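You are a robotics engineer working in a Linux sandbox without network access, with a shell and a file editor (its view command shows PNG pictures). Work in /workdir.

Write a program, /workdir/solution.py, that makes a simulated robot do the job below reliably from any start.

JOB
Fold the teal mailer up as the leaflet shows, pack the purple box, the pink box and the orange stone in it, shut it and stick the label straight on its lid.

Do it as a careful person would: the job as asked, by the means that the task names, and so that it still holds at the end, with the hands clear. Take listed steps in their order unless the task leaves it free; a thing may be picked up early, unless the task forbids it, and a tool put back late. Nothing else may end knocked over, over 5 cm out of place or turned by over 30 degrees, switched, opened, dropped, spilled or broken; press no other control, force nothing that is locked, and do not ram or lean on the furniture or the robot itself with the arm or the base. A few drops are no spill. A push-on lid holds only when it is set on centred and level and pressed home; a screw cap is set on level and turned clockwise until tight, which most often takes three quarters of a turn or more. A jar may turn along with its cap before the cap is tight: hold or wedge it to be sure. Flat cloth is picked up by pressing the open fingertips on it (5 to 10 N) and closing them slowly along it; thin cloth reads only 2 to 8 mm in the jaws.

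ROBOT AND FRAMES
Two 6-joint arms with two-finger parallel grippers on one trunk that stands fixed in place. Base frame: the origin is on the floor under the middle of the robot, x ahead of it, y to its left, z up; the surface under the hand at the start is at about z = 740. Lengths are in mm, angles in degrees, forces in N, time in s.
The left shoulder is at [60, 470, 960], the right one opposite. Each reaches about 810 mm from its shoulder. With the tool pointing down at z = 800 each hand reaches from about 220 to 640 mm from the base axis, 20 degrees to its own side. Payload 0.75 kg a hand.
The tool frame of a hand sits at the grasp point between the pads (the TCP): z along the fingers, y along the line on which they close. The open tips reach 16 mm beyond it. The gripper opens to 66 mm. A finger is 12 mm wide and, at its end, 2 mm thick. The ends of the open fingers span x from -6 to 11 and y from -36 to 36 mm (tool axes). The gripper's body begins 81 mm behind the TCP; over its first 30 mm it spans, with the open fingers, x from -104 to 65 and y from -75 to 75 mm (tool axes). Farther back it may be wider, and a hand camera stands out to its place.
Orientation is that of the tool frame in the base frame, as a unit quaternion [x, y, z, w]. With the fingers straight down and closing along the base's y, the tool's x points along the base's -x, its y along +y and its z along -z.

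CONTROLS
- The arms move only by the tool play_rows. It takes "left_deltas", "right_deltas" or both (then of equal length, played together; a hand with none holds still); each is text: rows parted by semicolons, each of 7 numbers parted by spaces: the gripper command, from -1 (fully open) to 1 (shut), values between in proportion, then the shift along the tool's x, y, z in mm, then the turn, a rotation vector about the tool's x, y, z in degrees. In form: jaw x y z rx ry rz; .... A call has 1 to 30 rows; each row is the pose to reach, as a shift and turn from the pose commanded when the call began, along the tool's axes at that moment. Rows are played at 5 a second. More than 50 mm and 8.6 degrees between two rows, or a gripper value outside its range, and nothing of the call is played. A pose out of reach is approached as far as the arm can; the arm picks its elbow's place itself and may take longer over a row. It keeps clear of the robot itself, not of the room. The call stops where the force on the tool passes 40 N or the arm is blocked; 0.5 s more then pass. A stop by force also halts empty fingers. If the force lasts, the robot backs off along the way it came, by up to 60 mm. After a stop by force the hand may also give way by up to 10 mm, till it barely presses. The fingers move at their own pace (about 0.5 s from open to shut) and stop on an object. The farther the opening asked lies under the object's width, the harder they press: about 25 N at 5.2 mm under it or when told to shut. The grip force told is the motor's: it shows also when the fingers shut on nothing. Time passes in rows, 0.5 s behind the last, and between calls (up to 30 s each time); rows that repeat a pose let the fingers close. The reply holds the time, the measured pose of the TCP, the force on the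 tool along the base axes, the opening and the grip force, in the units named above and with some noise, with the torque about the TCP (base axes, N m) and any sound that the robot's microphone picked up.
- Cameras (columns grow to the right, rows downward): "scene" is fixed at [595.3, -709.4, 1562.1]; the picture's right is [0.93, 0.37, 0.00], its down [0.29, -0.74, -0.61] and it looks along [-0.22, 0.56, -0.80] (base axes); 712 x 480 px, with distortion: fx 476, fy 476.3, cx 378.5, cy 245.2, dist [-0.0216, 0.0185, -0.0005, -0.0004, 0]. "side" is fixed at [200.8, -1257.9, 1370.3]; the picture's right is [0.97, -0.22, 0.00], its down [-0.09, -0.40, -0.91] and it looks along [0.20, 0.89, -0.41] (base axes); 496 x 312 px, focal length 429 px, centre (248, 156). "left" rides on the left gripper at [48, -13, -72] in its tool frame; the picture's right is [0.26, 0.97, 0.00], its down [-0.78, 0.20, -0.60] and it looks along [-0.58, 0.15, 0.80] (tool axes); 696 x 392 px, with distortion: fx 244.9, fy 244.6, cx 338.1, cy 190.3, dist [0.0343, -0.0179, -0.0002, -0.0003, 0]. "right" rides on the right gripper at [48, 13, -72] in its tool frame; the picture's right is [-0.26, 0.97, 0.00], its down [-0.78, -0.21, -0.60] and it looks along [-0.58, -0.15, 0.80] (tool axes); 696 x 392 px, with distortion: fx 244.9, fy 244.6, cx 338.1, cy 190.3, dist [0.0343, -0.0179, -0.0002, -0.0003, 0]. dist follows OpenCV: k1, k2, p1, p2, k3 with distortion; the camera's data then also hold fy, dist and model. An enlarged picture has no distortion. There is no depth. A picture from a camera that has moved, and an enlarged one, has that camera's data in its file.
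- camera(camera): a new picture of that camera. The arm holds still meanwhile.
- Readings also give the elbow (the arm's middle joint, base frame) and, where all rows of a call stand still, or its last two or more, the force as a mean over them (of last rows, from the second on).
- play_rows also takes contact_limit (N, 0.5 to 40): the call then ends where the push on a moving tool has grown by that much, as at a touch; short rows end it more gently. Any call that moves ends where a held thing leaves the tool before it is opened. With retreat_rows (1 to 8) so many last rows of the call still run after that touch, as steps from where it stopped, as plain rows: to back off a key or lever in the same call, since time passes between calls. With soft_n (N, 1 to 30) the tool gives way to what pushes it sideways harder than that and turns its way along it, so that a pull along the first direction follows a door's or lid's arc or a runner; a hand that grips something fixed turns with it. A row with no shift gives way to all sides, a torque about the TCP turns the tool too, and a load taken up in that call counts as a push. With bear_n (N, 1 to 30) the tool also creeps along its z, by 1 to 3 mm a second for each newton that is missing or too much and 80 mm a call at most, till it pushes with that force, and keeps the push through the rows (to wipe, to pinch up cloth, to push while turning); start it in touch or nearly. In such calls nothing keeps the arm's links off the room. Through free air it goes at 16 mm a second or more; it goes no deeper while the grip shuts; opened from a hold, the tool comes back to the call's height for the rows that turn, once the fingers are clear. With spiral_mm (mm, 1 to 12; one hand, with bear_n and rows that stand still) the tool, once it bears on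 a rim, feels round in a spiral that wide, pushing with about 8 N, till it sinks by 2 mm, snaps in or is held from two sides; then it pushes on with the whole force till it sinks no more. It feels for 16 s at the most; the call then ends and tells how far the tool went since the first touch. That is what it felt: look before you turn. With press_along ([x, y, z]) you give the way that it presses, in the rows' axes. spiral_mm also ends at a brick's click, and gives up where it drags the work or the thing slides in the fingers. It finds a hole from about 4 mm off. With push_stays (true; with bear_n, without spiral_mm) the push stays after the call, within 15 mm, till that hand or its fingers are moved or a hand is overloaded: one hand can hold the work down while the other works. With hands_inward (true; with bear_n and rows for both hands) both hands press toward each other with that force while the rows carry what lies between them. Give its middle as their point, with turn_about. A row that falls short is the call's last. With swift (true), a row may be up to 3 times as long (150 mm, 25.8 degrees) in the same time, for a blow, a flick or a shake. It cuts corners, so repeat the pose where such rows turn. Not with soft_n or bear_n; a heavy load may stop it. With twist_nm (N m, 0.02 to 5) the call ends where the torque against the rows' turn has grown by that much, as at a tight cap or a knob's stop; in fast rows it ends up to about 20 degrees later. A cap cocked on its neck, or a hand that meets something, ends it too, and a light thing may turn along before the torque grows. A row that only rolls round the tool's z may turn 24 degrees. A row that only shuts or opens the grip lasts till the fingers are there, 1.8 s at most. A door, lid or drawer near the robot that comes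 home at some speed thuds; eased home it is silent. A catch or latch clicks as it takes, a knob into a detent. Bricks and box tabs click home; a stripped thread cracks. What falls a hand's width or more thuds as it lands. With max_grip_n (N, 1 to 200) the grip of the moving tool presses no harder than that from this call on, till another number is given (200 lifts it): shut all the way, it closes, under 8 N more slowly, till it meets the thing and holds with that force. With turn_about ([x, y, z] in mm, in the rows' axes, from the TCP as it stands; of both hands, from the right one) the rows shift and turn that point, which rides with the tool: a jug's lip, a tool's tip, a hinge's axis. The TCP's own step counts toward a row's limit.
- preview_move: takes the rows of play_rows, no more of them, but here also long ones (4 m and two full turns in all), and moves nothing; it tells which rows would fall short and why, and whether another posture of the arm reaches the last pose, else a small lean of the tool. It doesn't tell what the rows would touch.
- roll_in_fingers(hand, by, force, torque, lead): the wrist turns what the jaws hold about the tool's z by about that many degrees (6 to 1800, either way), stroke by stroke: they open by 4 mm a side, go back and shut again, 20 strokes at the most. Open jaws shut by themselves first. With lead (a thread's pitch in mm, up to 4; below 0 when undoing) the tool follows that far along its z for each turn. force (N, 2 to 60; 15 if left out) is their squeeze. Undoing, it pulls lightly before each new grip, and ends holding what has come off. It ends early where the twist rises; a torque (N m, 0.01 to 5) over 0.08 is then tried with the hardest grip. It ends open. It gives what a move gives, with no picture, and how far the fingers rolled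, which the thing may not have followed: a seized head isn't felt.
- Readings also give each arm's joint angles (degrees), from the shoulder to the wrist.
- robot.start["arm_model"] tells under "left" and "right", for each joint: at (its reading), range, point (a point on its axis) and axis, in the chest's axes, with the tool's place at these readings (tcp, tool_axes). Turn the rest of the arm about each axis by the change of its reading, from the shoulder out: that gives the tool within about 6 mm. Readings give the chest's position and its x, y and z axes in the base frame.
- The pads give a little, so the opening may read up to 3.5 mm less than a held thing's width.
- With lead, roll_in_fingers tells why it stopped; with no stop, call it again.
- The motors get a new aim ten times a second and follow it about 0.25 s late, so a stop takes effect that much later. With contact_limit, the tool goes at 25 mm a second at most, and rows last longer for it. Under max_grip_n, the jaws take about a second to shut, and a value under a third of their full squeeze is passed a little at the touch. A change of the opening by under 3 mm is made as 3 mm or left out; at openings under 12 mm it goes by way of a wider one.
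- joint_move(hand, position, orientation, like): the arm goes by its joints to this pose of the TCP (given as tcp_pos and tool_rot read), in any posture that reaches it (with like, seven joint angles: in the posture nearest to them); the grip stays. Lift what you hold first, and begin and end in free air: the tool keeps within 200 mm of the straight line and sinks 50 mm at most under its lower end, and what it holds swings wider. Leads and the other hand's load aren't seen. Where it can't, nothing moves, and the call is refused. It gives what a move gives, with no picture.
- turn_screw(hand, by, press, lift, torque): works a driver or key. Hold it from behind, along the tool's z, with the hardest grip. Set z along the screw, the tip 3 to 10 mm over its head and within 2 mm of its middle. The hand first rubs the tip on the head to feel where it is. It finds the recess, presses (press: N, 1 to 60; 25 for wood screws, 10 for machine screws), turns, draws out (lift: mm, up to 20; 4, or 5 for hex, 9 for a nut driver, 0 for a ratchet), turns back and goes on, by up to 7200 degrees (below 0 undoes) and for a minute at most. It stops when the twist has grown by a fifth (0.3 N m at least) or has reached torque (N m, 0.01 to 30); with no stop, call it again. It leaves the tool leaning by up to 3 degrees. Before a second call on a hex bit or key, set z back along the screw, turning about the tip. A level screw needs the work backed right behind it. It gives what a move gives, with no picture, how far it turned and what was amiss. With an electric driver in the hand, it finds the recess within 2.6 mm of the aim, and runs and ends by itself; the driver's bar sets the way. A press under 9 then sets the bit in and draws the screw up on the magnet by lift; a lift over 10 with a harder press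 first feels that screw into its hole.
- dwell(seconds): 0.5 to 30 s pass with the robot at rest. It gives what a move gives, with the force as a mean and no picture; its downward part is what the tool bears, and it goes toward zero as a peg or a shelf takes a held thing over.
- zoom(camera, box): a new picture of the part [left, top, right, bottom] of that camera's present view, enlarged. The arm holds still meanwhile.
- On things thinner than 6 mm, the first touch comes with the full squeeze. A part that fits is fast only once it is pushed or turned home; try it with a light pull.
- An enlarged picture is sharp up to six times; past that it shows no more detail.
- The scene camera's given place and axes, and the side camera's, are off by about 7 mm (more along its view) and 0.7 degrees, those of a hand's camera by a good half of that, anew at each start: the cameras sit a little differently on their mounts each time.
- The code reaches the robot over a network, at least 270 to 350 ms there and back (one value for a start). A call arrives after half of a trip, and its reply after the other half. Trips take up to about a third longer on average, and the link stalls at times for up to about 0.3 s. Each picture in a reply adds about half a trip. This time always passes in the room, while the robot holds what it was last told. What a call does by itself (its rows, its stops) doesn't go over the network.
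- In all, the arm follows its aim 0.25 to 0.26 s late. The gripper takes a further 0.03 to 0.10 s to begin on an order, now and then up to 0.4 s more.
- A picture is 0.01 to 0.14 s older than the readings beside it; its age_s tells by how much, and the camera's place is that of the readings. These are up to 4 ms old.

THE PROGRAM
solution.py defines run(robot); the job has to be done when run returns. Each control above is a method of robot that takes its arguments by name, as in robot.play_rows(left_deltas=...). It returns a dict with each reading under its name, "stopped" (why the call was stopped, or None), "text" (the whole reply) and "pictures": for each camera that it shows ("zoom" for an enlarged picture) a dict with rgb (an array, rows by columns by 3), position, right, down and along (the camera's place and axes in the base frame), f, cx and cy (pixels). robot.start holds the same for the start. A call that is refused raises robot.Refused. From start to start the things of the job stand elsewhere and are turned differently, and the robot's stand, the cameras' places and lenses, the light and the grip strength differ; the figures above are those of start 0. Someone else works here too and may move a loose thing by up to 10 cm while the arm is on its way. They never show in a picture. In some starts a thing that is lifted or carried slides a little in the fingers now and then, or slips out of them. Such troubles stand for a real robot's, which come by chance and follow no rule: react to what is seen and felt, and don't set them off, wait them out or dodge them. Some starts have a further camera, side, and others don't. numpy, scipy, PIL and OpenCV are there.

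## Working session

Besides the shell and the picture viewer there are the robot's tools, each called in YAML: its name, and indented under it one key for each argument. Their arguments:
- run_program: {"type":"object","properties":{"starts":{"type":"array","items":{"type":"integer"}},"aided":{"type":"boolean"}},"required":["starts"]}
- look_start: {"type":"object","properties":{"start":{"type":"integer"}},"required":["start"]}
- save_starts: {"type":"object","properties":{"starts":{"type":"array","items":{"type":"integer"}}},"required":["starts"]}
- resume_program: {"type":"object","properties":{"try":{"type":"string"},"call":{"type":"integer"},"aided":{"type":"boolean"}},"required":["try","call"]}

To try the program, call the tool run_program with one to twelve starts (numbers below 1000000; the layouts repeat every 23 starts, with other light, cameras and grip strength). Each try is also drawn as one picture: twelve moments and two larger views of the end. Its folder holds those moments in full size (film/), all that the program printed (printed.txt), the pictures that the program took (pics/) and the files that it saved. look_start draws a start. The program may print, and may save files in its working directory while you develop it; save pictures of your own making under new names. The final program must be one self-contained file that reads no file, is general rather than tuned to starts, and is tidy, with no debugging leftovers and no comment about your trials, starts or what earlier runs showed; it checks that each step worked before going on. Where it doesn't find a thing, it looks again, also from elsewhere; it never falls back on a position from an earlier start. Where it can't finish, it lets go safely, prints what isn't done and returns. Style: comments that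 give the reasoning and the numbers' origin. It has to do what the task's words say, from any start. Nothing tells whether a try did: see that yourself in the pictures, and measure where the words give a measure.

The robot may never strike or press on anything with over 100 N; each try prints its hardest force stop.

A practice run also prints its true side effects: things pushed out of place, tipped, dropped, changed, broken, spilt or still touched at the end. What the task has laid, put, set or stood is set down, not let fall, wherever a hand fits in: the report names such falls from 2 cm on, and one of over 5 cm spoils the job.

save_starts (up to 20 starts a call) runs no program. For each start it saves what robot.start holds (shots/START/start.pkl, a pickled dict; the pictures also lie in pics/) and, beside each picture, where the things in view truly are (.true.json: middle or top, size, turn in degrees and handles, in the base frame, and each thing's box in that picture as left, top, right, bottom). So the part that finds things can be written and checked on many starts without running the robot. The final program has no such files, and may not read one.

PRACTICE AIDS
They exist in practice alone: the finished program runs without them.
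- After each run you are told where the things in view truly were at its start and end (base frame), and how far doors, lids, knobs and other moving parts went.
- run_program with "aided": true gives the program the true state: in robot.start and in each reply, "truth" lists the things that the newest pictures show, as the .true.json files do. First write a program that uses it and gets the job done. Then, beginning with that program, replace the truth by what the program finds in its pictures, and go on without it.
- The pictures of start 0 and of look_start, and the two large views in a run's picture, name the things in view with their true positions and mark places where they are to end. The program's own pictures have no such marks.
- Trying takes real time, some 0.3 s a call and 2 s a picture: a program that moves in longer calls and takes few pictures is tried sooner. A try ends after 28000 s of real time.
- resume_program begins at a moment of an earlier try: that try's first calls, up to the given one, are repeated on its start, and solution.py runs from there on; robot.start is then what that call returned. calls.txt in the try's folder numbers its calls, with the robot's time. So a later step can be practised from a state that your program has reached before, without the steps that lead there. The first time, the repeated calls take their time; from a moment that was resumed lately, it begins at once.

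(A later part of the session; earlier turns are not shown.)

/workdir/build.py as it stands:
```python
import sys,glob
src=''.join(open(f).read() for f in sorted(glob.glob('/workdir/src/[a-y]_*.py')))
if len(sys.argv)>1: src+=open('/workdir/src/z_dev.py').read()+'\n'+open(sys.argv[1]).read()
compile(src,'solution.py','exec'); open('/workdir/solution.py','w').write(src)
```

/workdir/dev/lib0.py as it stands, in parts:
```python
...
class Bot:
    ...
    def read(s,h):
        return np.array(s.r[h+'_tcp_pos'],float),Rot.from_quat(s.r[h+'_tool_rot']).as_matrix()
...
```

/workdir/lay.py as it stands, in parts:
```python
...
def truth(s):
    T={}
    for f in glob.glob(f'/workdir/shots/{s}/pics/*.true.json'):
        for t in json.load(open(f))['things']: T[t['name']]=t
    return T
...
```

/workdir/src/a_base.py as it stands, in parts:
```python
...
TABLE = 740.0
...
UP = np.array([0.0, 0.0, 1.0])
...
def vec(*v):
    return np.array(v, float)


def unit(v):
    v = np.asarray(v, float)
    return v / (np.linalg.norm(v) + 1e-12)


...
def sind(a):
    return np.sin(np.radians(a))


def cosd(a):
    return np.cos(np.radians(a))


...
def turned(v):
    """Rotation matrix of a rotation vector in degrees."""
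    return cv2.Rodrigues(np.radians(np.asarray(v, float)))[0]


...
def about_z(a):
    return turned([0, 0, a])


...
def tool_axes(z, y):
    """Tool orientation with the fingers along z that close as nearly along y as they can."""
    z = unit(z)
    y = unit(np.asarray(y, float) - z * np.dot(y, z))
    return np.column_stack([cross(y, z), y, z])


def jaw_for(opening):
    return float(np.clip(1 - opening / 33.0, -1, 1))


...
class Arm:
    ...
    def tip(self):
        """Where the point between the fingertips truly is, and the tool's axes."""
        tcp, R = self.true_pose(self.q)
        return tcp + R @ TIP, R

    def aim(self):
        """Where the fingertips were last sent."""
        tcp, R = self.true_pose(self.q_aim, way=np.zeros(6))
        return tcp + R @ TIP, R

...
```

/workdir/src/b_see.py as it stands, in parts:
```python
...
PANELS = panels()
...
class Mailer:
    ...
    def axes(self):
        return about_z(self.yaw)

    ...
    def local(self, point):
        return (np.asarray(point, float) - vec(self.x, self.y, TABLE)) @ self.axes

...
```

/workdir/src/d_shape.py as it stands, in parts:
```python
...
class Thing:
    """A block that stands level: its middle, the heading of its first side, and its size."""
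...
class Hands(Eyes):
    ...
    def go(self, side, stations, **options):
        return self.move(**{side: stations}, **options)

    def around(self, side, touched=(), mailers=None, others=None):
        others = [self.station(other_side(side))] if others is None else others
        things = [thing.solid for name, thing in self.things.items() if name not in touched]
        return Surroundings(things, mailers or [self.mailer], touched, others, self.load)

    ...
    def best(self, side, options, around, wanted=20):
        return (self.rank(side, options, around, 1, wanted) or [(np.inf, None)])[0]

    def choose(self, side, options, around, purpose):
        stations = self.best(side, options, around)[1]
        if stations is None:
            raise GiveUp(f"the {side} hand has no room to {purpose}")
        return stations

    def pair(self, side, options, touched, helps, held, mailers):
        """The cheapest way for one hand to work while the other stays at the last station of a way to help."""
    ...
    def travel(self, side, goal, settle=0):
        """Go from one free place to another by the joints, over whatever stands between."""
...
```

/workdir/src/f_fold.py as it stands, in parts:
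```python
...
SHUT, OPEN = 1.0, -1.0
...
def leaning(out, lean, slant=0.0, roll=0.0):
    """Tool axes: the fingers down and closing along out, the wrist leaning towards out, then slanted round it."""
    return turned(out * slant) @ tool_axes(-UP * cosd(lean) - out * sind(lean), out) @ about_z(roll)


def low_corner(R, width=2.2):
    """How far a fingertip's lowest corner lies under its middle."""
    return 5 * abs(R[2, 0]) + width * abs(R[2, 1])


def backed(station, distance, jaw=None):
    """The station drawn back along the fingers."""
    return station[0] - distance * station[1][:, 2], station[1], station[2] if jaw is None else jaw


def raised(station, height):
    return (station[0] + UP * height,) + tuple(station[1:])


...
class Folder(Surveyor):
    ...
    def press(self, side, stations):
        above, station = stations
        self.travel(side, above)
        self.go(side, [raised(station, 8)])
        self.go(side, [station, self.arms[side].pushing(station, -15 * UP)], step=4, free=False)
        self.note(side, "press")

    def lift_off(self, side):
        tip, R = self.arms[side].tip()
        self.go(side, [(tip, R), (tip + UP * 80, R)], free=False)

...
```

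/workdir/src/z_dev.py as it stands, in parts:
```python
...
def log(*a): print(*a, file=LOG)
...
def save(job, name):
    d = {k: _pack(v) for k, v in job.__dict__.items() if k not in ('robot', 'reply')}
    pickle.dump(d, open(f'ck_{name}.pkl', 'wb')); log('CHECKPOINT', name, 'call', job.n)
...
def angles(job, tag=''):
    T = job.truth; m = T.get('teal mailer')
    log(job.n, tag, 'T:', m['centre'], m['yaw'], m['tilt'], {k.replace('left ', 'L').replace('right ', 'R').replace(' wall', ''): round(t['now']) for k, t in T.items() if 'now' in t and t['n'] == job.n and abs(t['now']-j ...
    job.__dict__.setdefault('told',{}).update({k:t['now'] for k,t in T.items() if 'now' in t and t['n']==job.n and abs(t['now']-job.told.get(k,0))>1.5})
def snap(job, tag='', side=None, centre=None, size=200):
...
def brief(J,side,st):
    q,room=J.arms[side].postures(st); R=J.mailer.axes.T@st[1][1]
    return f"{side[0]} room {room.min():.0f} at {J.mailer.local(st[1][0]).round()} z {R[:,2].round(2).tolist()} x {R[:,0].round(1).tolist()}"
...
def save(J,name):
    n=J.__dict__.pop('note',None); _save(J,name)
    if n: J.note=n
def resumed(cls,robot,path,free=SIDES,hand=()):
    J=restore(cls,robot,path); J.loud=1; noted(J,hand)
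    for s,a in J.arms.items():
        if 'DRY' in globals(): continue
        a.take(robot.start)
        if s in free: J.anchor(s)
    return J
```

View /workdir/m.png

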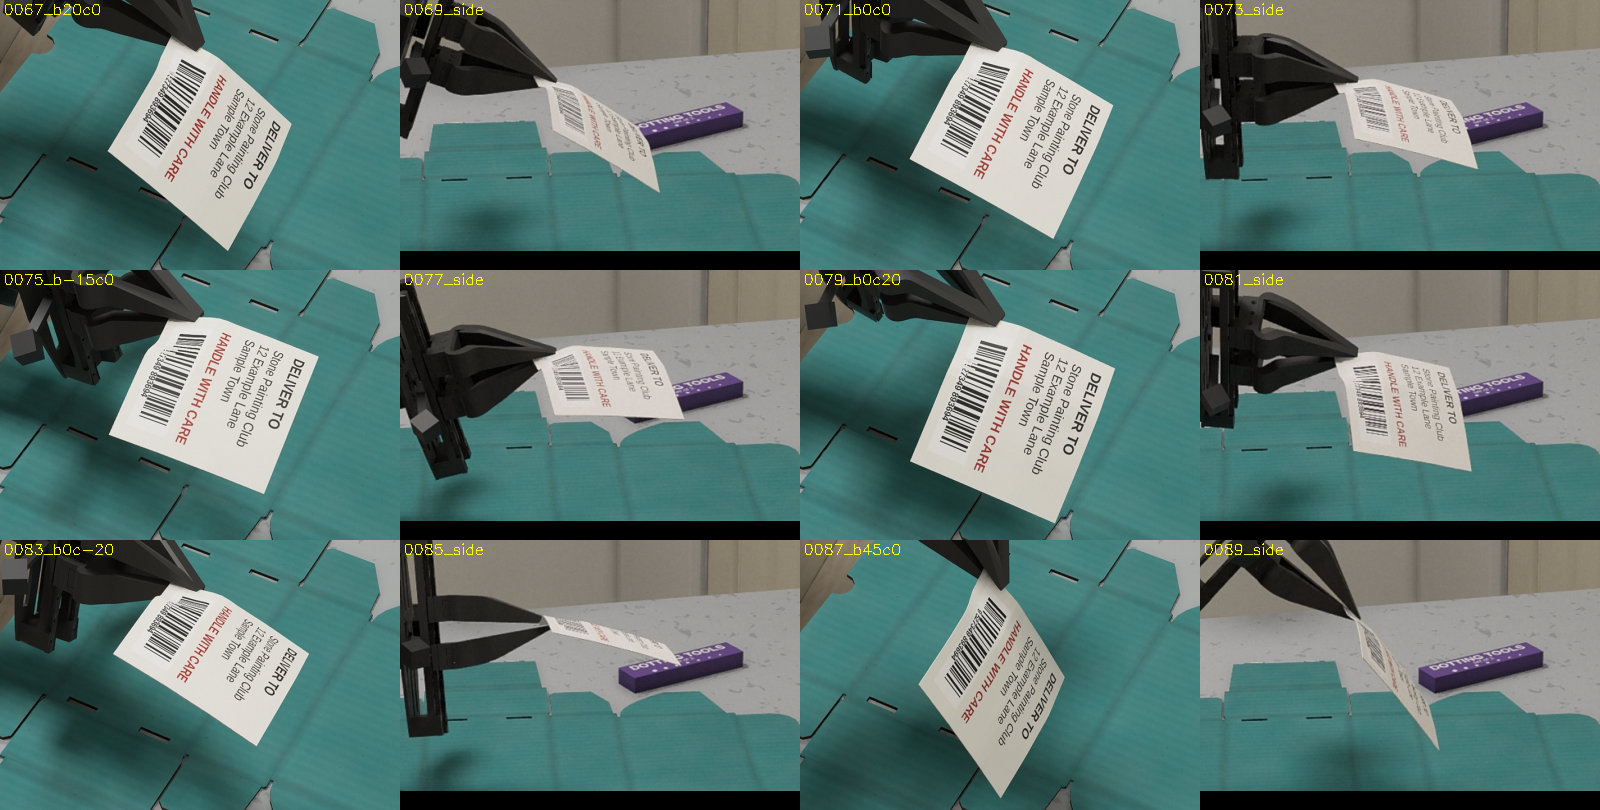

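```bash
cd /workdir && cat > x.py <<'E'
def lab(J,tag,c,size=110,side=None):
    snap(J,tag,side,centre=c,size=size)
    t=J.truth.get('label')
    if t and not side: log('    label',t['centre'],t['yaw'],t['tilt'],t['foot_top_z'],J.truth['teal mailer']['centre'])
def run(robot):
    J=resumed(Closer,robot,'077_start0/ck_over.pkl')
    side='right'; arm=J.arms[side]; tip,R=arm.aim(); A=about_z(-90)
    def st(k): log(k,'opening',arm.opening,A.T@arm.force,arm.tip()[0])
    c=vec(400,-10,770)
    for k,p in enumerate(((370,30,812),(370,30,802),(370,30,792),(370,30,782),(358,30,782),(358,42,782),(358,42,815),(358,42,775),(358,42,762))):
        J.go(side,[(vec(*p),R)],step=20 if k==0 else 4,settle=k==0); st(p); lab(J,'l',c)
    save(J,'low')
    J.go(side,[(vec(*p),R,jaw_for(12))]*3); st('open'); lab(J,'open',c)
    for k in (1,2,3):
        J.go(side,[(vec(*p)+vec(-10,3,3)*k,R)],step=3); st('out'); lab(J,'out',c)
    J.go(side,[(vec(*p)+vec(-40,9,60),R)],step=10); lab(J,'up',c)
    save(J,'laid')
E
python3 build.py x.py && python3 dry.py 0 -v | grep -v "label \[" | cut -c1-200 | tail -3
```

```text
(370, 30, 782) opening 2.4 [-0.9  0.4 -1.7] [370.  30. 782.]
(358, 30, 782) opening 2.4 [-0.9  0.4 -1.7] [358.  30. 782.]
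Traceback (most recent call last):
  File "/workdir/dry.py", line 29, in <module>
    try: G['run'](Fake()); print('dry run ok')
         ~~~~~~~~^^^^^^^^
  File "/workdir/solution.py", line 1860, in run
    J.go(side,[(vec(*p),R)],step=20 if k==0 else 4,settle=k==0); st(p); lab(J,'l',c)
    ~~~~^^^^^^^^^^^^^^^^^^^^^^^^^^^^^^^^^^^^^^^^^^^^^^^^^^^^^^^
  File "/workdir/solution.py", line 933, in go
    return self.move(**{side: stations}, **options)
           ~~~~~~~~~^^^^^^^^^^^^^^^^^^^^^^^^^^^^^^^
  File "/workdir/solution.py", line 279, in move
    paths = {side: self.joint_path(self.arms[side], stations, step, turn, glide)
                   ~~~~~~~~~~~~~~~^^^^^^^^^^^^^^^^^^^^^^^^^^^^^^^^^^^^^^^^^^^^^^
  File "/workdir/solution.py", line 272, in joint_path
    raise GiveUp(f"the {arm.side} hand cannot reach {np.round(goal)}")
<run_path>.GiveUp: the right hand cannot reach [358.  42. 782.]
```

```bash
cd /workdir && sed -i 's/(370,30,/(400,-10,/g; s/(358,30,/(388,-10,/; s/(358,42,/(388,2,/g; s/c=vec(400,-10,770)/c=vec(425,-50,770)/' x.py && python3 build.py x.py && python3 dry.py 0 -v | grep -v "label \[" | cut -c1-200 | tail -3
```

```text
out opening 12.0 [-0.9  0.4 -1.7] [358.  11. 771.]
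CHECKPOINT laid call 117
```

resume_program:
  try: "077_start0"
  call: 89
  aided: true

```text
start 0: the program ran to its end; ended at 181 s after 31 calls; force stops 0; side effects: parcel label is still touched; picture: runs/078_start0/film.png
truly, at the start (base frame, mm): teal mailer middle [381.0, 49.0, 741.0], turned -98.0 degrees; purple box middle [580.0, 199.0, 748.0], turned 20.0 degrees; teal mailer inside top [385.0, 48.0, 743.0], turned -98.0 degrees; pink box middle [355.0, -234.0, 748.0], turned 34.0 degrees; orange stone middle [581.0, -182.0, 749.0], turned 150.0 degrees; label middle [453.0, -355.0, 815.0], turned -90.0 degrees; teal mailer front wall middle [301.0, 59.0, 741.0], turned to -0.0 degrees (shut 90.0, open 0.0); teal mailer left front ear middle [316.0, 171.0, 741.0], turned to -0.0 degrees (shut 90.0, open 0.0); teal mailer left outer wall middle [397.0, 170.0, 741.0], turned to -0.0 degrees (shut 90.0, open 0.0); teal mailer back wall middle [462.0, 38.0, 741.0], turned to -0.0 degrees (shut 90.0, open 0.0); teal mailer right front ear middle [287.0, -53.0, 741.0], turned to -0.0 degrees (shut 90.0, open 0.0); teal mailer right outer wall middle [365.0, -73.0, 741.0], turned to -0.0 degrees (shut 90.0, open 0.0); teal mailer left wall top middle [401.0, 202.0, 741.0], turned to 0.0 degrees (shut 90.0, open 0.0); teal mailer left back ear middle [475.0, 150.0, 741.0], turned to 0.0 degrees (shut 90.0, open 0.0); teal mailer right inner wall middle [357.0, -136.0, 741.0], turned to 0.0 degrees (shut 90.0, open 0.0); teal mailer right wall top middle [361.0, -105.0, 741.0], turned to 0.0 degrees (shut 90.0, open 0.0)
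truly, at the end (base frame, mm): teal mailer middle [382.0, 49.0, 741.0], turned -97.0 degrees; purple box middle [580.0, 199.0, 748.0], turned 20.0 degrees; teal mailer inside top [386.0, 48.0, 743.0], turned -97.0 degrees; pink box middle [355.0, -234.0, 748.0], turned 34.0 degrees; orange stone middle [581.0, -182.0, 749.0], turned 150.0 degrees; label middle [360.0, -33.0, 792.0], turned -95.0 degrees; teal mailer front wall middle [301.0, 59.0, 741.0], turned to -0.0 degrees (shut 90.0, open 0.0); teal mailer right front ear middle [288.0, -53.0, 741.0], turned to -0.0 degrees (shut 90.0, open 0.0); teal mailer right outer wall middle [366.0, -73.0, 741.0], turned to 0.0 degrees (shut 90.0, open 0.0); teal mailer back wall middle [463.0, 38.0, 741.0], turned to -0.0 degrees (shut 90.0, open 0.0); teal mailer right wall top middle [362.0, -105.0, 741.0], turned to -0.0 degrees (shut 90.0, open 0.0); teal mailer right back ear middle [446.0, -74.0, 741.0], turned to 0.0 degrees (shut 90.0, open 0.0); teal mailer left front ear middle [317.0, 171.0, 742.0], turned to 0.0 degrees (shut 90.0, open 0.0); teal mailer left outer wall middle [397.0, 170.0, 742.0], turned to 0.0 degrees (shut 90.0, open 0.0); teal mailer right inner wall middle [357.0, -136.0, 741.0], turned to -0.0 degrees (shut 90.0, open 0.0); teal mailer left back ear middle [476.0, 150.0, 742.0], turned to 0.0 degrees (shut 90.0, open 0.0)
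truly, parts that move: teal mailer front wall turns from 90 (shut) to 0 (open) degrees: -0 at the start, -0 to -0 on the way, -0 at the end; teal mailer left front ear turns from 90 (shut) to 0 (open) degrees: -0 at the start, -0 to -0 on the way, 0 at the end; teal mailer left outer wall turns from 90 (shut) to 0 (open) degrees: -0 at the start, -0 to -0 on the way, 0 at the end; teal mailer back wall turns from 90 (shut) to 0 (open) degrees: -0 at the start, -0 to -0 on the way, -0 at the end; teal mailer right front ear turns from 90 (shut) to 0 (open) degrees: -0 at the start, -0 to -0 on the way, -0 at the end; teal mailer right outer wall turns from 90 (shut) to 0 (open) degrees: -0 at the start, -0 to -0 on the way, 0 at the end; teal mailer left wall top turns from 90 (shut) to 0 (open) degrees: 0 at the start, 0 to 0 on the way, 0 at the end; teal mailer left back ear turns from 90 (shut) to 0 (open) degrees: 0 at the start, 0 to 0 on the way, 0 at the end
```

```bash
cd /workdir && W=260 ./L 5 330 | grep -v " T: "
```

```text
/workdir/runs/078_start0
(400, -10, 812) opening 0.0 [ 7.  -2.7  1.2] [400.3 -10.7 810.9]
    label [415.0, -53.0, 787.0] -96.0 55 [747.0, 827.0] [381.0, 49.0, 741.0]
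(400, -10, 802) opening 0.0 [ 1.8 -1.1  2.5] [400.9  -8.3 802.7]
    label [418.0, -52.0, 781.0] -93.0 54 [743.0, 818.0] [381.0, 49.0, 742.0]
(400, -10, 792) opening 0.0 [ 0.4 -0.6  1.8] [401.1  -7.5 792.9]
    label [422.0, -51.0, 774.0] -92.0 42 [743.0, 806.0] [381.0, 49.0, 742.0]
(400, -10, 782) opening 0.0 [ 4.9 -2.8  1.6] [400.5  -9.1 781.1]
    label [424.0, -53.0, 768.0] -91.0 30 [742.0, 795.0] [381.0, 49.0, 742.0]
(388, -10, 782) opening 0.0 [-7.2  3.5 -4.2] [387.9 -11.7 778.7]
    label [412.0, -56.0, 767.0] -91.0 27 [743.0, 792.0] [381.0, 49.0, 742.0]
(388, 2, 782) opening 0.0 [ 8.5 -2.6  1.1] [388.5   1.4 780.7]
    label [412.0, -42.0, 769.0] -91.0 29 [743.0, 794.0] [381.0, 49.0, 742.0]
(388, 2, 815) opening 0.0 [-5.1  2.5 -3.6] [388.5   0.4 811.7]
    label [403.0, -43.0, 788.0] -95.0 55 [749.0, 828.0] [381.0, 49.0, 742.0]
(388, 2, 775) opening 0.0 [ 5.8 -1.4  1.8] [388.5   1.9 774.8]
    label [413.0, -42.0, 766.0] -91.0 24 [743.0, 788.0] [382.0, 49.0, 742.0]
(388, 2, 762) opening 0.0 [ 7.1 -1.8  1.8] [388.3   1.6 760.2]
    label [414.0, -43.0, 758.0] -90.0 11 [743.0, 774.0] [382.0, 49.0, 742.0]
CHECKPOINT low call 110
open opening 12.0 [ 6.8 -2.1  2.4] [389.1   3.4 761. ]
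    label [415.0, -40.0, 757.0] -89.0 11 [743.0, 770.0] [382.0, 49.0, 742.0]
out opening 12.0 [-9.   3.4 -4.1] [379.    3.3 763.2]
    label [405.0, -40.0, 758.0] -89.0 13 [743.0, 773.0] [382.0, 49.0, 742.0]
out opening 12.0 [-7.5  2.7 -3.6] [369.    5.8 765.4]
    label [395.0, -37.0, 759.0] -89.0 15 [743.0, 775.0] [382.0, 49.0, 741.0]
out opening 12.0 [-7.3  2.2 -4.2] [358.2   9.1 768.8]
    label [384.0, -34.0, 761.0] -89.0 17 [743.0, 778.0] [382.0, 49.0, 741.0]
    label [360.0, -33.0, 792.0] -95.0 55 [752.0, 832.0] [382.0, 49.0, 741.0]
CHECKPOINT laid call 120
```

View /workdir/m.png

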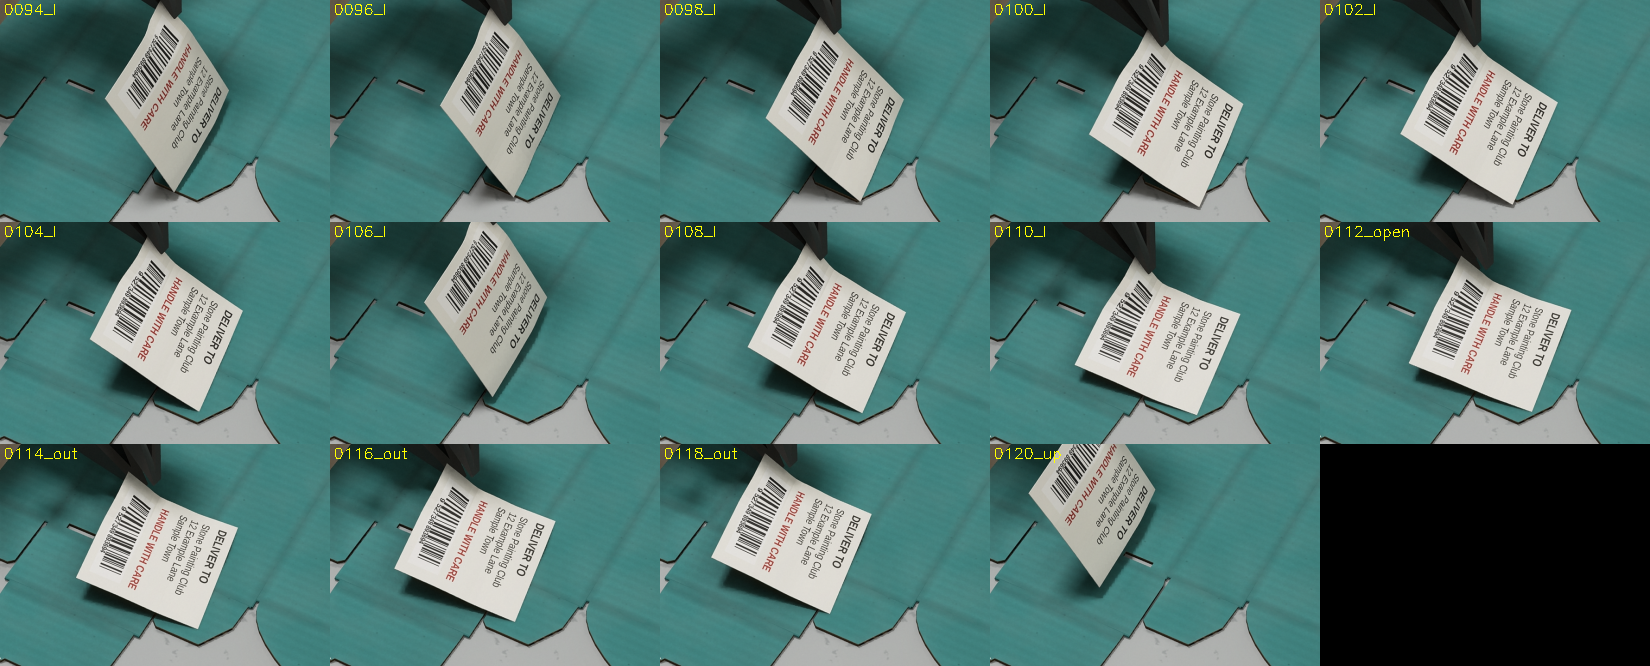

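```bash
cd /workdir && cat > src/i_label.py <<'E'


# ---------------------------------------------------------------- the label

LABEL = vec(100, 92)
FEED = TABLE + 75        # the height at which the feeder offers it
TAB = 38                 # its free edge bends up about a line this far in
LID = 59.6               # the shut lid's face above the table
STUCK_AT = 18            # the label's middle along the lid, a little to the right as in the leaflet


def label_station(middle, axes, corner, bend, skew, roll, opening=0.0, depth=0.0):
    """The hand at a front corner of the flat label, with that corner bent up into the plane of the pads.

    The fingers lie in that plane, turned by skew from straight ahead. Open jaws have their lower finger under the flat corner."""
    plane = axes @ turned(vec(-bend, 0, 0))
    under = max(0.0, TAB * sind(bend) + 5 - opening / 2) if opening else 0.0
    tip = middle + axes @ vec(corner * 39, TAB - LABEL[1] / 2, 0) + plane @ vec(0, 16 - TAB + depth, -under)
    return tip, plane @ about_z(-skew) @ tool_axes(vec(0, 1, 0), UP) @ about_z(roll), jaw_for(opening)


class Labeller(Closer):
    def label_ways(self, label):
        """Ways to peel the label off by a corner, which alone frees it, and to lay it on the lid."""
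        feeder, lid = (vec(*label.middle[:2], FEED), label.axes), (self.mailer.at(STUCK_AT, 0, LID + 1), self.mailer.axes)
        for corner, skew, roll, take, lay in itertools.product((1, -1), (-15, 0, 15, 30, 45, 60, 75), (0, 180), (20, 30, 40, 50, 60), (30, 40, 50)):
            hold = (corner, take, -corner * skew, roll)
            opening, depth = min(66, 2 * TAB * sind(take) + 14), TAB * (1 - cosd(take))
            laid = label_station(*lid, corner, lay, -corner * skew, roll)
            yield (take + lay + abs(skew - 15)) / 10, [label_station(*feeder, *hold, opening, depth - 45), label_station(*feeder, *hold, opening, depth),
                                                       label_station(*feeder, *hold), raised(label_station(*feeder, *hold), 90),
                                                       raised(laid, 100), laid, backed(laid, 40, jaw_for(20))]

    def tack_ways(self, x, y, spread):
        """Ways to press on the lid with both fingertips, spread along the box, about this spot."""
        for lean, roll in itertools.product((0, 10, 20, 30, -10, -20), (0, 180)):
            R = leaning(self.mailer.axes[:, 0], 0, lean, roll)
            station = (self.mailer.at(x, y, LID + low_corner(R)), R, jaw_for(spread))
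            yield abs(lean) / 10, [raised(station, 50), station]
E
cat > x.py <<'E'
def lab(J,tag,c,size=130,side=None):
    snap(J,tag,side,centre=c,size=size)
    t=J.truth.get('label')
    if t and not side: log('    label',J.mailer.local(t['centre']),t['yaw'],t['tilt'],t['foot_top_z'],J.truth.get('teal mailer',{}).get('centre'),J.truth['label feeder']['centre'])
def run(robot):
    J=resumed(Labeller,robot,'070_start22/ck_shut.pkl')
    J.mailer.angles.update(lid=90,flap=90); m=J.mailer
    l=J.things.pop('label'); side='right'; arm=J.arms[side]; c=vec(*l.middle[:2],835)
    J.things={'feeder':Thing(J.things['feeder'].middle+l.axes[:,1]*8,l.yaw,(120,118,76))}
    def st(k): log(k,'opening',arm.opening,m.axes.T@arm.force,m.local(arm.tip()[0]))
    cost,ws=J.best(side,J.label_ways(l),J.around(side,list(PANELS)),10); log(cost,brief(J,side,ws[:3]),brief(J,side,ws[4:]))
    before,at,grip,up,over,laid,out=ws
    J.travel(side,before); J.go(side,[at],step=8,settle=1); lab(J,'at',c)
    J.go(side,[grip]*4,step=5,glide=True,max_grip_n=200); lab(J,'pinch',c)
    J.go(side,[raised(grip,25)],step=3,free=False); lab(J,'peel',c)
    J.go(side,[up],step=8,free=False); lab(J,'up',c)
    J.travel(side,over); c=m.at(10,0,70)
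    J.go(side,[raised(laid,10)],step=8); J.go(side,[laid],step=4,settle=1); st('laid'); lab(J,'laid',c)
    save(J,'laid')
    corner=np.sign(m.local(laid[0])[0]-STUCK_AT)
    ways=[(c_+abs(x)/10,w) for x in (0,10,20,30) for c_,w in J.tack_ways(STUCK_AT-corner*x,12,30)]
    J.press('left',J.choose('left',ways,J.around('left',list(PANELS)),'tack')); lab(J,'tack',c)
    save(J,'tack')
    J.go(side,[backed(laid,0,jaw_for(10))]*3,free=False); st('open'); lab(J,'open',c)
    for k in (5,10,15,25,40):
        J.go(side,[backed(laid,k,jaw_for(10))],step=3,free=False); st(k); lab(J,'out',c)
    J.lift_off('left'); lab(J,'off',c)
    save(J,'off')
E
python3 build.py x.py && python3 dry.py 22 -v | grep -v "label \[" | cut -c1-200 | tail -23
```

```text
9.561601712072758 r room 70 at [ 312. -137.   81.] z [0.33, 0.58, -0.74] x [0.9, -0.3, 0.2] r room 29 at [-21. -25.  75.] z [0.26, 0.74, -0.62] x [1.0, -0.2, 0.2]
laid opening 2.4 [-0.6  1.8  1.1] [-21.  -24.9  74.7]
CHECKPOINT laid call 418
3 c 1 room -8@0 q [55. 68. 12. -8. 94. 62.] z [0.0, 0.17, -0.98] x [0.0, -1.0, -0.2] {'hand': (-1, 1)}
17 c 3 room 0@0 q [ 58.  62.  26. -18.  83.  68.] z [-0.0, 0.34, -0.94] x [0.0, -0.9, -0.3] {'hand': (-9, 1)}
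29 c 4 room -11@1 q [ 59.  71.  19. -18.  82.  68.] z [-0.0, 0.34, -0.94] x [0.0, -0.9, -0.3] {'hand': (-7, 1)}
5 c 2 room 9@0 q [ 58.  57.  36. -18.  78.  69.] z [-0.0, 0.34, -0.94] x [0.0, -0.9, -0.3] {'hand': (-11, 1)}
28 c 4 room -7@0 q [  59.   69.   12.  -18.   90. -114.] z [-0.0, 0.34, -0.94] x [-0.0, 0.9, 0.3] {'hand': (-11, 1)}
42 c 6 room -1@0 q [  63.   65.   24.  -28.   80. -107.] z [-0.0, 0.5, -0.87] x [-0.0, 0.9, 0.5] {'hand': (-14, 0)}
43 c 6 room -3@0 q [ 62.  67.  19. -27.  82.  71.] z [-0.0, 0.5, -0.87] x [0.0, -0.9, -0.5] {'hand': (-14, 0)}
7 c 3 room 25@0 q [ 61.  53.  48. -29.  70.  77.] z [-0.0, 0.5, -0.87] x [0.0, -0.9, -0.5] {'hand': (-17, 0)}
19 c 4 room 16@0 q [ 62.  56.  41. -28.  72.  76.] z [-0.0, 0.5, -0.87] x [0.0, -0.9, -0.5] {'hand': (-17, 0)}
31 c 5 room 7@0 q [ 62.  60.  33. -28.  76.  74.] z [-0.0, 0.5, -0.87] x [0.0, -0.9, -0.5] {'hand': (-17, 0)}
15 c 2 room -18@1 q [55. 73. 12. -8. 89. 63.] z [0.0, 0.17, -0.98] x [0.0, -1.0, -0.2] {'hand': (4, 1)}
14 c 2 room -19@1 q [  56.   73.   12.   -8.   89. -116.] z [0.0, 0.17, -0.98] x [-0.0, 1.0, 0.2] {'hand': (-17, 1)}
Traceback (most recent call last):
  File "/workdir/dry.py", line 29, in <module>
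    try: G['run'](Fake()); print('dry run ok')
         ~~~~~~~~^^^^^^^^
  File "/workdir/solution.py", line 1899, in run
    J.press('left',J.choose('left',ways,J.around('left',list(PANELS)),'tack')); lab(J,'tack',c)
                   ~~~~~~~~^^^^^^^^^^^^^^^^^^^^^^^^^^^^^^^^^^^^^^^^^^^^^^^^^^
  File "/workdir/solution.py", line 1844, in _why
    try: return _choose2(self,side,options,around,purpose)
                ~~~~~~~~^^^^^^^^^^^^^^^^^^^^^^^^^^^^^^^^^^
  File "/workdir/solution.py", line 1822, in _logged
    st=_choose(self,side,options,around,purpose); log('   plan',purpose,brief(self,side,st),'gap',round(min(around.clearance(s) for s in some(st))),'n',len(st)); return st
  File "/workdir/solution.py", line 968, in choose
    raise GiveUp(f"the {side} hand has no room to {purpose}")
<run_path>.GiveUp: the left hand has no room to tack
```

```bash
cd /workdir && python3 - <<'E'
p='src/i_label.py'; s=open(p).read()
s=s[:s.index("    def tack_ways")]+'''    def tack_ways(self, side, x, y):
        """Ways to press the shut fingers on this spot of the lid."""
        home = unit((self.arms[side].points[1] - self.mailer.at(x, y, 0)) * (1, 1, 0))
        for heading, lean, roll in itertools.product((0, -40, 40, -80, 80), (10, 25, 40), (0, 90, -90)):
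            station = (self.mailer.at(x, y, LID + 1), leaning(about_z(heading) @ home, lean, 0, roll), SHUT)
            yield lean / 8 + abs(heading) / 40, [raised(station, 60), station]
'''
open(p,'w').write(s)
s=open('x.py').read()
s=s.replace("cost,ws=J.best(side,J.label_ways(l),J.around(side,list(PANELS)),10); log(cost,","cost,ws,tack=J.pair(side,J.label_ways(l),list(PANELS),list(J.tack_ways('left',STUCK_AT,10)),list(PANELS),[m]); log(cost,brief(J,'left',tack),")
s=s.replace('''    corner=np.sign(m.local(laid[0])[0]-STUCK_AT)
    ways=[(c_+abs(x)/10,w) for x in (0,10,20,30) for c_,w in J.tack_ways(STUCK_AT-corner*x,12,30)]
    J.press('left',J.choose('left',ways,J.around('left',list(PANELS)),'tack')); lab''',"    J.press('left',tack); lab")
open('x.py','w').write(s)
E
python3 build.py x.py && time python3 dry.py 22 -v | grep -v "label \[" | cut -c1-300 | tail -23
```

```text
dry run ok
21.570895730375685 l room 60 at [18. 10. 61.] z [0.63, -0.1, -0.77] x [-0.2, -1.0, 0.0] r room 36 at [ 389. -146.   75.] z [0.32, 0.45, -0.84] x [0.9, -0.2, 0.2] r room 61 at [ 57. -27.  72.] z [0.26, 0.84, -0.48] x [1.0, -0.2, 0.1]
laid opening 2.4 [-0.6  1.8  1.1] [ 57.  -27.1  71.6]
CHECKPOINT laid call 418
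421 press A [ 2.8  3.8 27.2] B [ 0.9  4.2 25.8] aimz 26.5 F [ 0.4  0.8 -0.2] o 2.4 0.1 other 2
CHECKPOINT tack call 422
open opening 9.999999999999998 [-0.6  1.8  1.1] [ 57.  -27.1  71.6]
5 opening 9.999999999999998 [-0.6  1.8  1.1] [ 55.7 -31.2  74. ]
10 opening 9.999999999999998 [-0.6  1.8  1.1] [ 54.4 -35.4  76.4]
15 opening 9.999999999999998 [-0.6  1.8  1.1] [ 53.1 -39.6  78.8]
25 opening 9.999999999999998 [-0.6  1.8  1.1] [ 50.5 -48.   83.7]
40 opening 9.999999999999998 [-0.6  1.8  1.1] [ 46.7 -60.5  90.9]
CHECKPOINT off call 436

real	0m1.468s
user	0m1.607s
sys	0m0.068s
```

resume_program:
  try: "070_start22"
  call: 405
  aided: true

```text
start 22: the program ran to its end; ended at 1032 s after 35 calls; force stops 0; side effects: none; picture: runs/079_start22/film.png
truly, at the start (base frame, mm): teal mailer middle [352.0, -22.0, 741.0], turned -92.0 degrees; purple box middle [481.0, 242.0, 748.0], turned -166.0 degrees; teal mailer inside top [356.0, -22.0, 743.0], turned -92.0 degrees; pink box middle [259.0, -388.0, 748.0], turned -93.0 degrees; orange stone middle [404.0, -512.0, 749.0], turned -100.0 degrees; label middle [342.0, -363.0, 815.0], turned -90.0 degrees; label feeder middle [379.0, -364.0, 777.0], turned -90.0 degrees; teal mailer right inner wall middle [347.0, -209.0, 741.0], turned to 0.0 degrees (shut 90.0, open 0.0); teal mailer front wall middle [271.0, -20.0, 741.0], turned to -0.0 degrees (shut 90.0, open 0.0); teal mailer right wall top middle [348.0, -177.0, 741.0], turned to 0.0 degrees (shut 90.0, open 0.0); teal mailer left front ear middle [275.0, 93.0, 741.0], turned to -0.0 degrees (shut 90.0, open 0.0); teal mailer left outer wall middle [355.0, 100.0, 741.0], turned to -0.0 degrees (shut 90.0, open 0.0);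 teal mailer right outer wall middle [349.0, -145.0, 741.0], turned to -0.0 degrees (shut 90.0, open 0.0); teal mailer left wall top middle [356.0, 133.0, 741.0], turned to 0.0 degrees (shut 90.0, open 0.0); teal mailer right front ear middle [269.0, -133.0, 741.0], turned to -0.0 degrees (shut 90.0, open 0.0); teal mailer back wall middle [434.0, -24.0, 741.0], turned to -0.0 degrees (shut 90.0, open 0.0)
truly, at the end (base frame, mm): teal mailer middle [426.0, 2.0, 741.0], turned -83.0 degrees; label middle [430.0, -18.0, 799.0], turned -83.0 degrees; teal mailer front wall middle [373.0, -5.0, 770.0], turned to 89.3 degrees (shut 90.0, open 0.0); teal mailer tuck flap middle [376.0, -4.0, 769.0], turned to 88.0 degrees (shut 90.0, open 0.0); teal mailer lid middle [426.0, 2.0, 797.0], turned to 91.5 degrees (shut 90.0, open 0.0); teal mailer right front ear middle [407.0, -91.0, 769.0], turned to 89.4 degrees (shut 90.0, open 0.0); teal mailer right wall top middle [436.0, -88.0, 799.0], turned to 94.2 degrees (shut 90.0, open 0.0); teal mailer right lid wing middle [436.0, -79.0, 776.0], turned to 91.1 degrees (shut 90.0, open 0.0); teal mailer right inner wall middle [436.0, -84.0, 771.0], turned to 85.1 degrees (shut 90.0, open 0.0); teal mailer right outer wall middle [437.0, -91.0, 771.0], turned to 89.5 degrees (shut 90.0, open 0.0); teal mailer back wall middle [477.0, 8.0, 771.0], turned to 91.1 degrees (shut 90.0, open 0.0); teal mailer left wall top middle [415.0, 91.0, 799.0], turned to 93.0 degrees (shut 90.0, open 0.0); teal mailer left lid wing middle [417.0, 83.0, 776.0], turned to 90.6 degrees (shut 90.0, open 0.0); teal mailer left front ear middle [385.0, 88.0, 769.0], turned to 89.4 degrees (shut 90.0, open 0.0); teal mailer left inner wall middle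 [416.0, 87.0, 771.0], turned to 86.3 degrees (shut 90.0, open 0.0); teal mailer left outer wall middle [415.0, 94.0, 771.0], turned to 89.5 degrees (shut 90.0, open 0.0)
truly, parts that move: teal mailer right inner wall turns from 90 (shut) to 0 (open) degrees: 0 at the start, 0 to 85.1 on the way, 85.1 at the end; teal mailer front wall turns from 90 (shut) to 0 (open) degrees: -0 at the start, -0 to 89.3 on the way, 89.3 at the end; teal mailer right wall top turns from 90 (shut) to 0 (open) degrees: 0 at the start, 0 to 94.2 on the way, 94.2 at the end; teal mailer left front ear turns from 90 (shut) to 0 (open) degrees: -0 at the start, -0 to 89.4 on the way, 89.4 at the end; teal mailer left outer wall turns from 90 (shut) to 0 (open) degrees: -0 at the start, -0 to 89.5 on the way, 89.5 at the end; teal mailer right outer wall turns from 90 (shut) to 0 (open) degrees: -0 at the start, -0 to 89.5 on the way, 89.5 at the end; teal mailer left wall top turns from 90 (shut) to 0 (open) degrees: 0 at the start, 0 to 93 on the way, 93 at the end; teal mailer right front ear turns from 90 (shut) to 0 (open) degrees: -0 at the start, -0 to 89.4 on the way, 89.4 at the end
```

```bash
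cd /workdir && W=260 ./L 5 330 | grep -v " T: "
```

```text
/workdir/runs/079_start22
21.570895730375685 l room 60 at [18. 10. 61.] z [0.63, -0.1, -0.77] x [-0.2, -1.0, 0.0] r room 36 at [ 389. -146.   75.] z [0.32, 0.45, -0.84] x [0.9, -0.2, 0.2] r room 61 at [ 57. -27.  72.] z [0.26, 0.84, -0.48] x [1.0, -0.2, 0.1]
    label [ 352.  -127.9   75. ] -90.0 0 [814.0, 816.0] [426.0, 2.0, 741.0] [379.0, -364.0, 777.0]
    label [ 353.2 -127.    90. ] -90.0 6 [814.0, 846.0] [426.0, 2.0, 741.0] [380.0, -364.0, 777.0]
    label [ 353. -128.  103.] -90.0 31 [815.0, 871.0] [426.0, 2.0, 741.0] [380.0, -364.0, 777.0]
    label [ 349.8 -137.7  154. ] -86.0 66 [850.0, 937.0] [426.0, 2.0, 741.0] [380.0, -364.0, 777.0]
laid opening 0.0 [-0.1  0.4  1.6] [ 55.4 -28.6  70.3]
    label [19.3  1.7 69. ] -83.0 4 [799.0, 818.0] [426.0, 2.0, 741.0] [380.0, -364.0, 777.0]
CHECKPOINT laid call 422
425 press A [18.1  8.8 59.8] B [18.1  8.8 59.8] aimz 26.5 F [ 0.1 -0.6 22.8] o 0.0 20.1 other 2
    label [20.3  1.5 67. ] -83.0 1 [798.0, 815.0] [426.0, 2.0, 741.0] [380.0, -364.0, 777.0]
CHECKPOINT tack call 426
open opening 10.0 [-0.8  0.6 -0.3] [ 57.6 -27.8  67.2]
    label [20.3  1.5 64. ] -83.0 1 [797.0, 811.0] [426.0, 2.0, 741.0] [380.0, -364.0, 777.0]
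5 opening 10.0 [-5.4  3.1 -3.7] [ 55.1 -30.8  73. ]
    label [19.3  1.7 67. ] -83.0 1 [797.0, 817.0] [426.0, 2.0, 741.0] [380.0, -364.0, 777.0]
10 opening 10.0 [-6.2  3.2 -3.6] [ 55.5 -35.   76.6]
    label [20.3  1.5 67. ] -83.0 1 [797.0, 817.0] [426.0, 2.0, 741.0] [380.0, -364.0, 777.0]
15 opening 10.0 [-5.2  2.6 -3. ] [ 54.5 -40.6  78.5]
    label [20.3  1.5 66. ] -83.0 1 [797.0, 815.0] [426.0, 2.0, 741.0] [380.0, -364.0, 777.0]
25 opening 10.0 [-5.   2.5 -3.1] [ 51.4 -48.5  83.6]
    label [20.3  1.5 62. ] -83.0 1 [797.0, 808.0] [426.0, 2.0, 741.0] [380.0, -364.0, 777.0]
40 opening 10.0 [-3.3  2.5 -4.3] [ 47.4 -61.2  90.9]
    label [20.3  1.5 62. ] -83.0 1 [797.0, 808.0] [426.0, 2.0, 741.0] [380.0, -364.0, 777.0]
    label [20.3  1.5 59. ] -83.0 3 [797.0, 802.0] [426.0, 2.0, 741.0] [380.0, -364.0, 777.0]
CHECKPOINT off call 440
```

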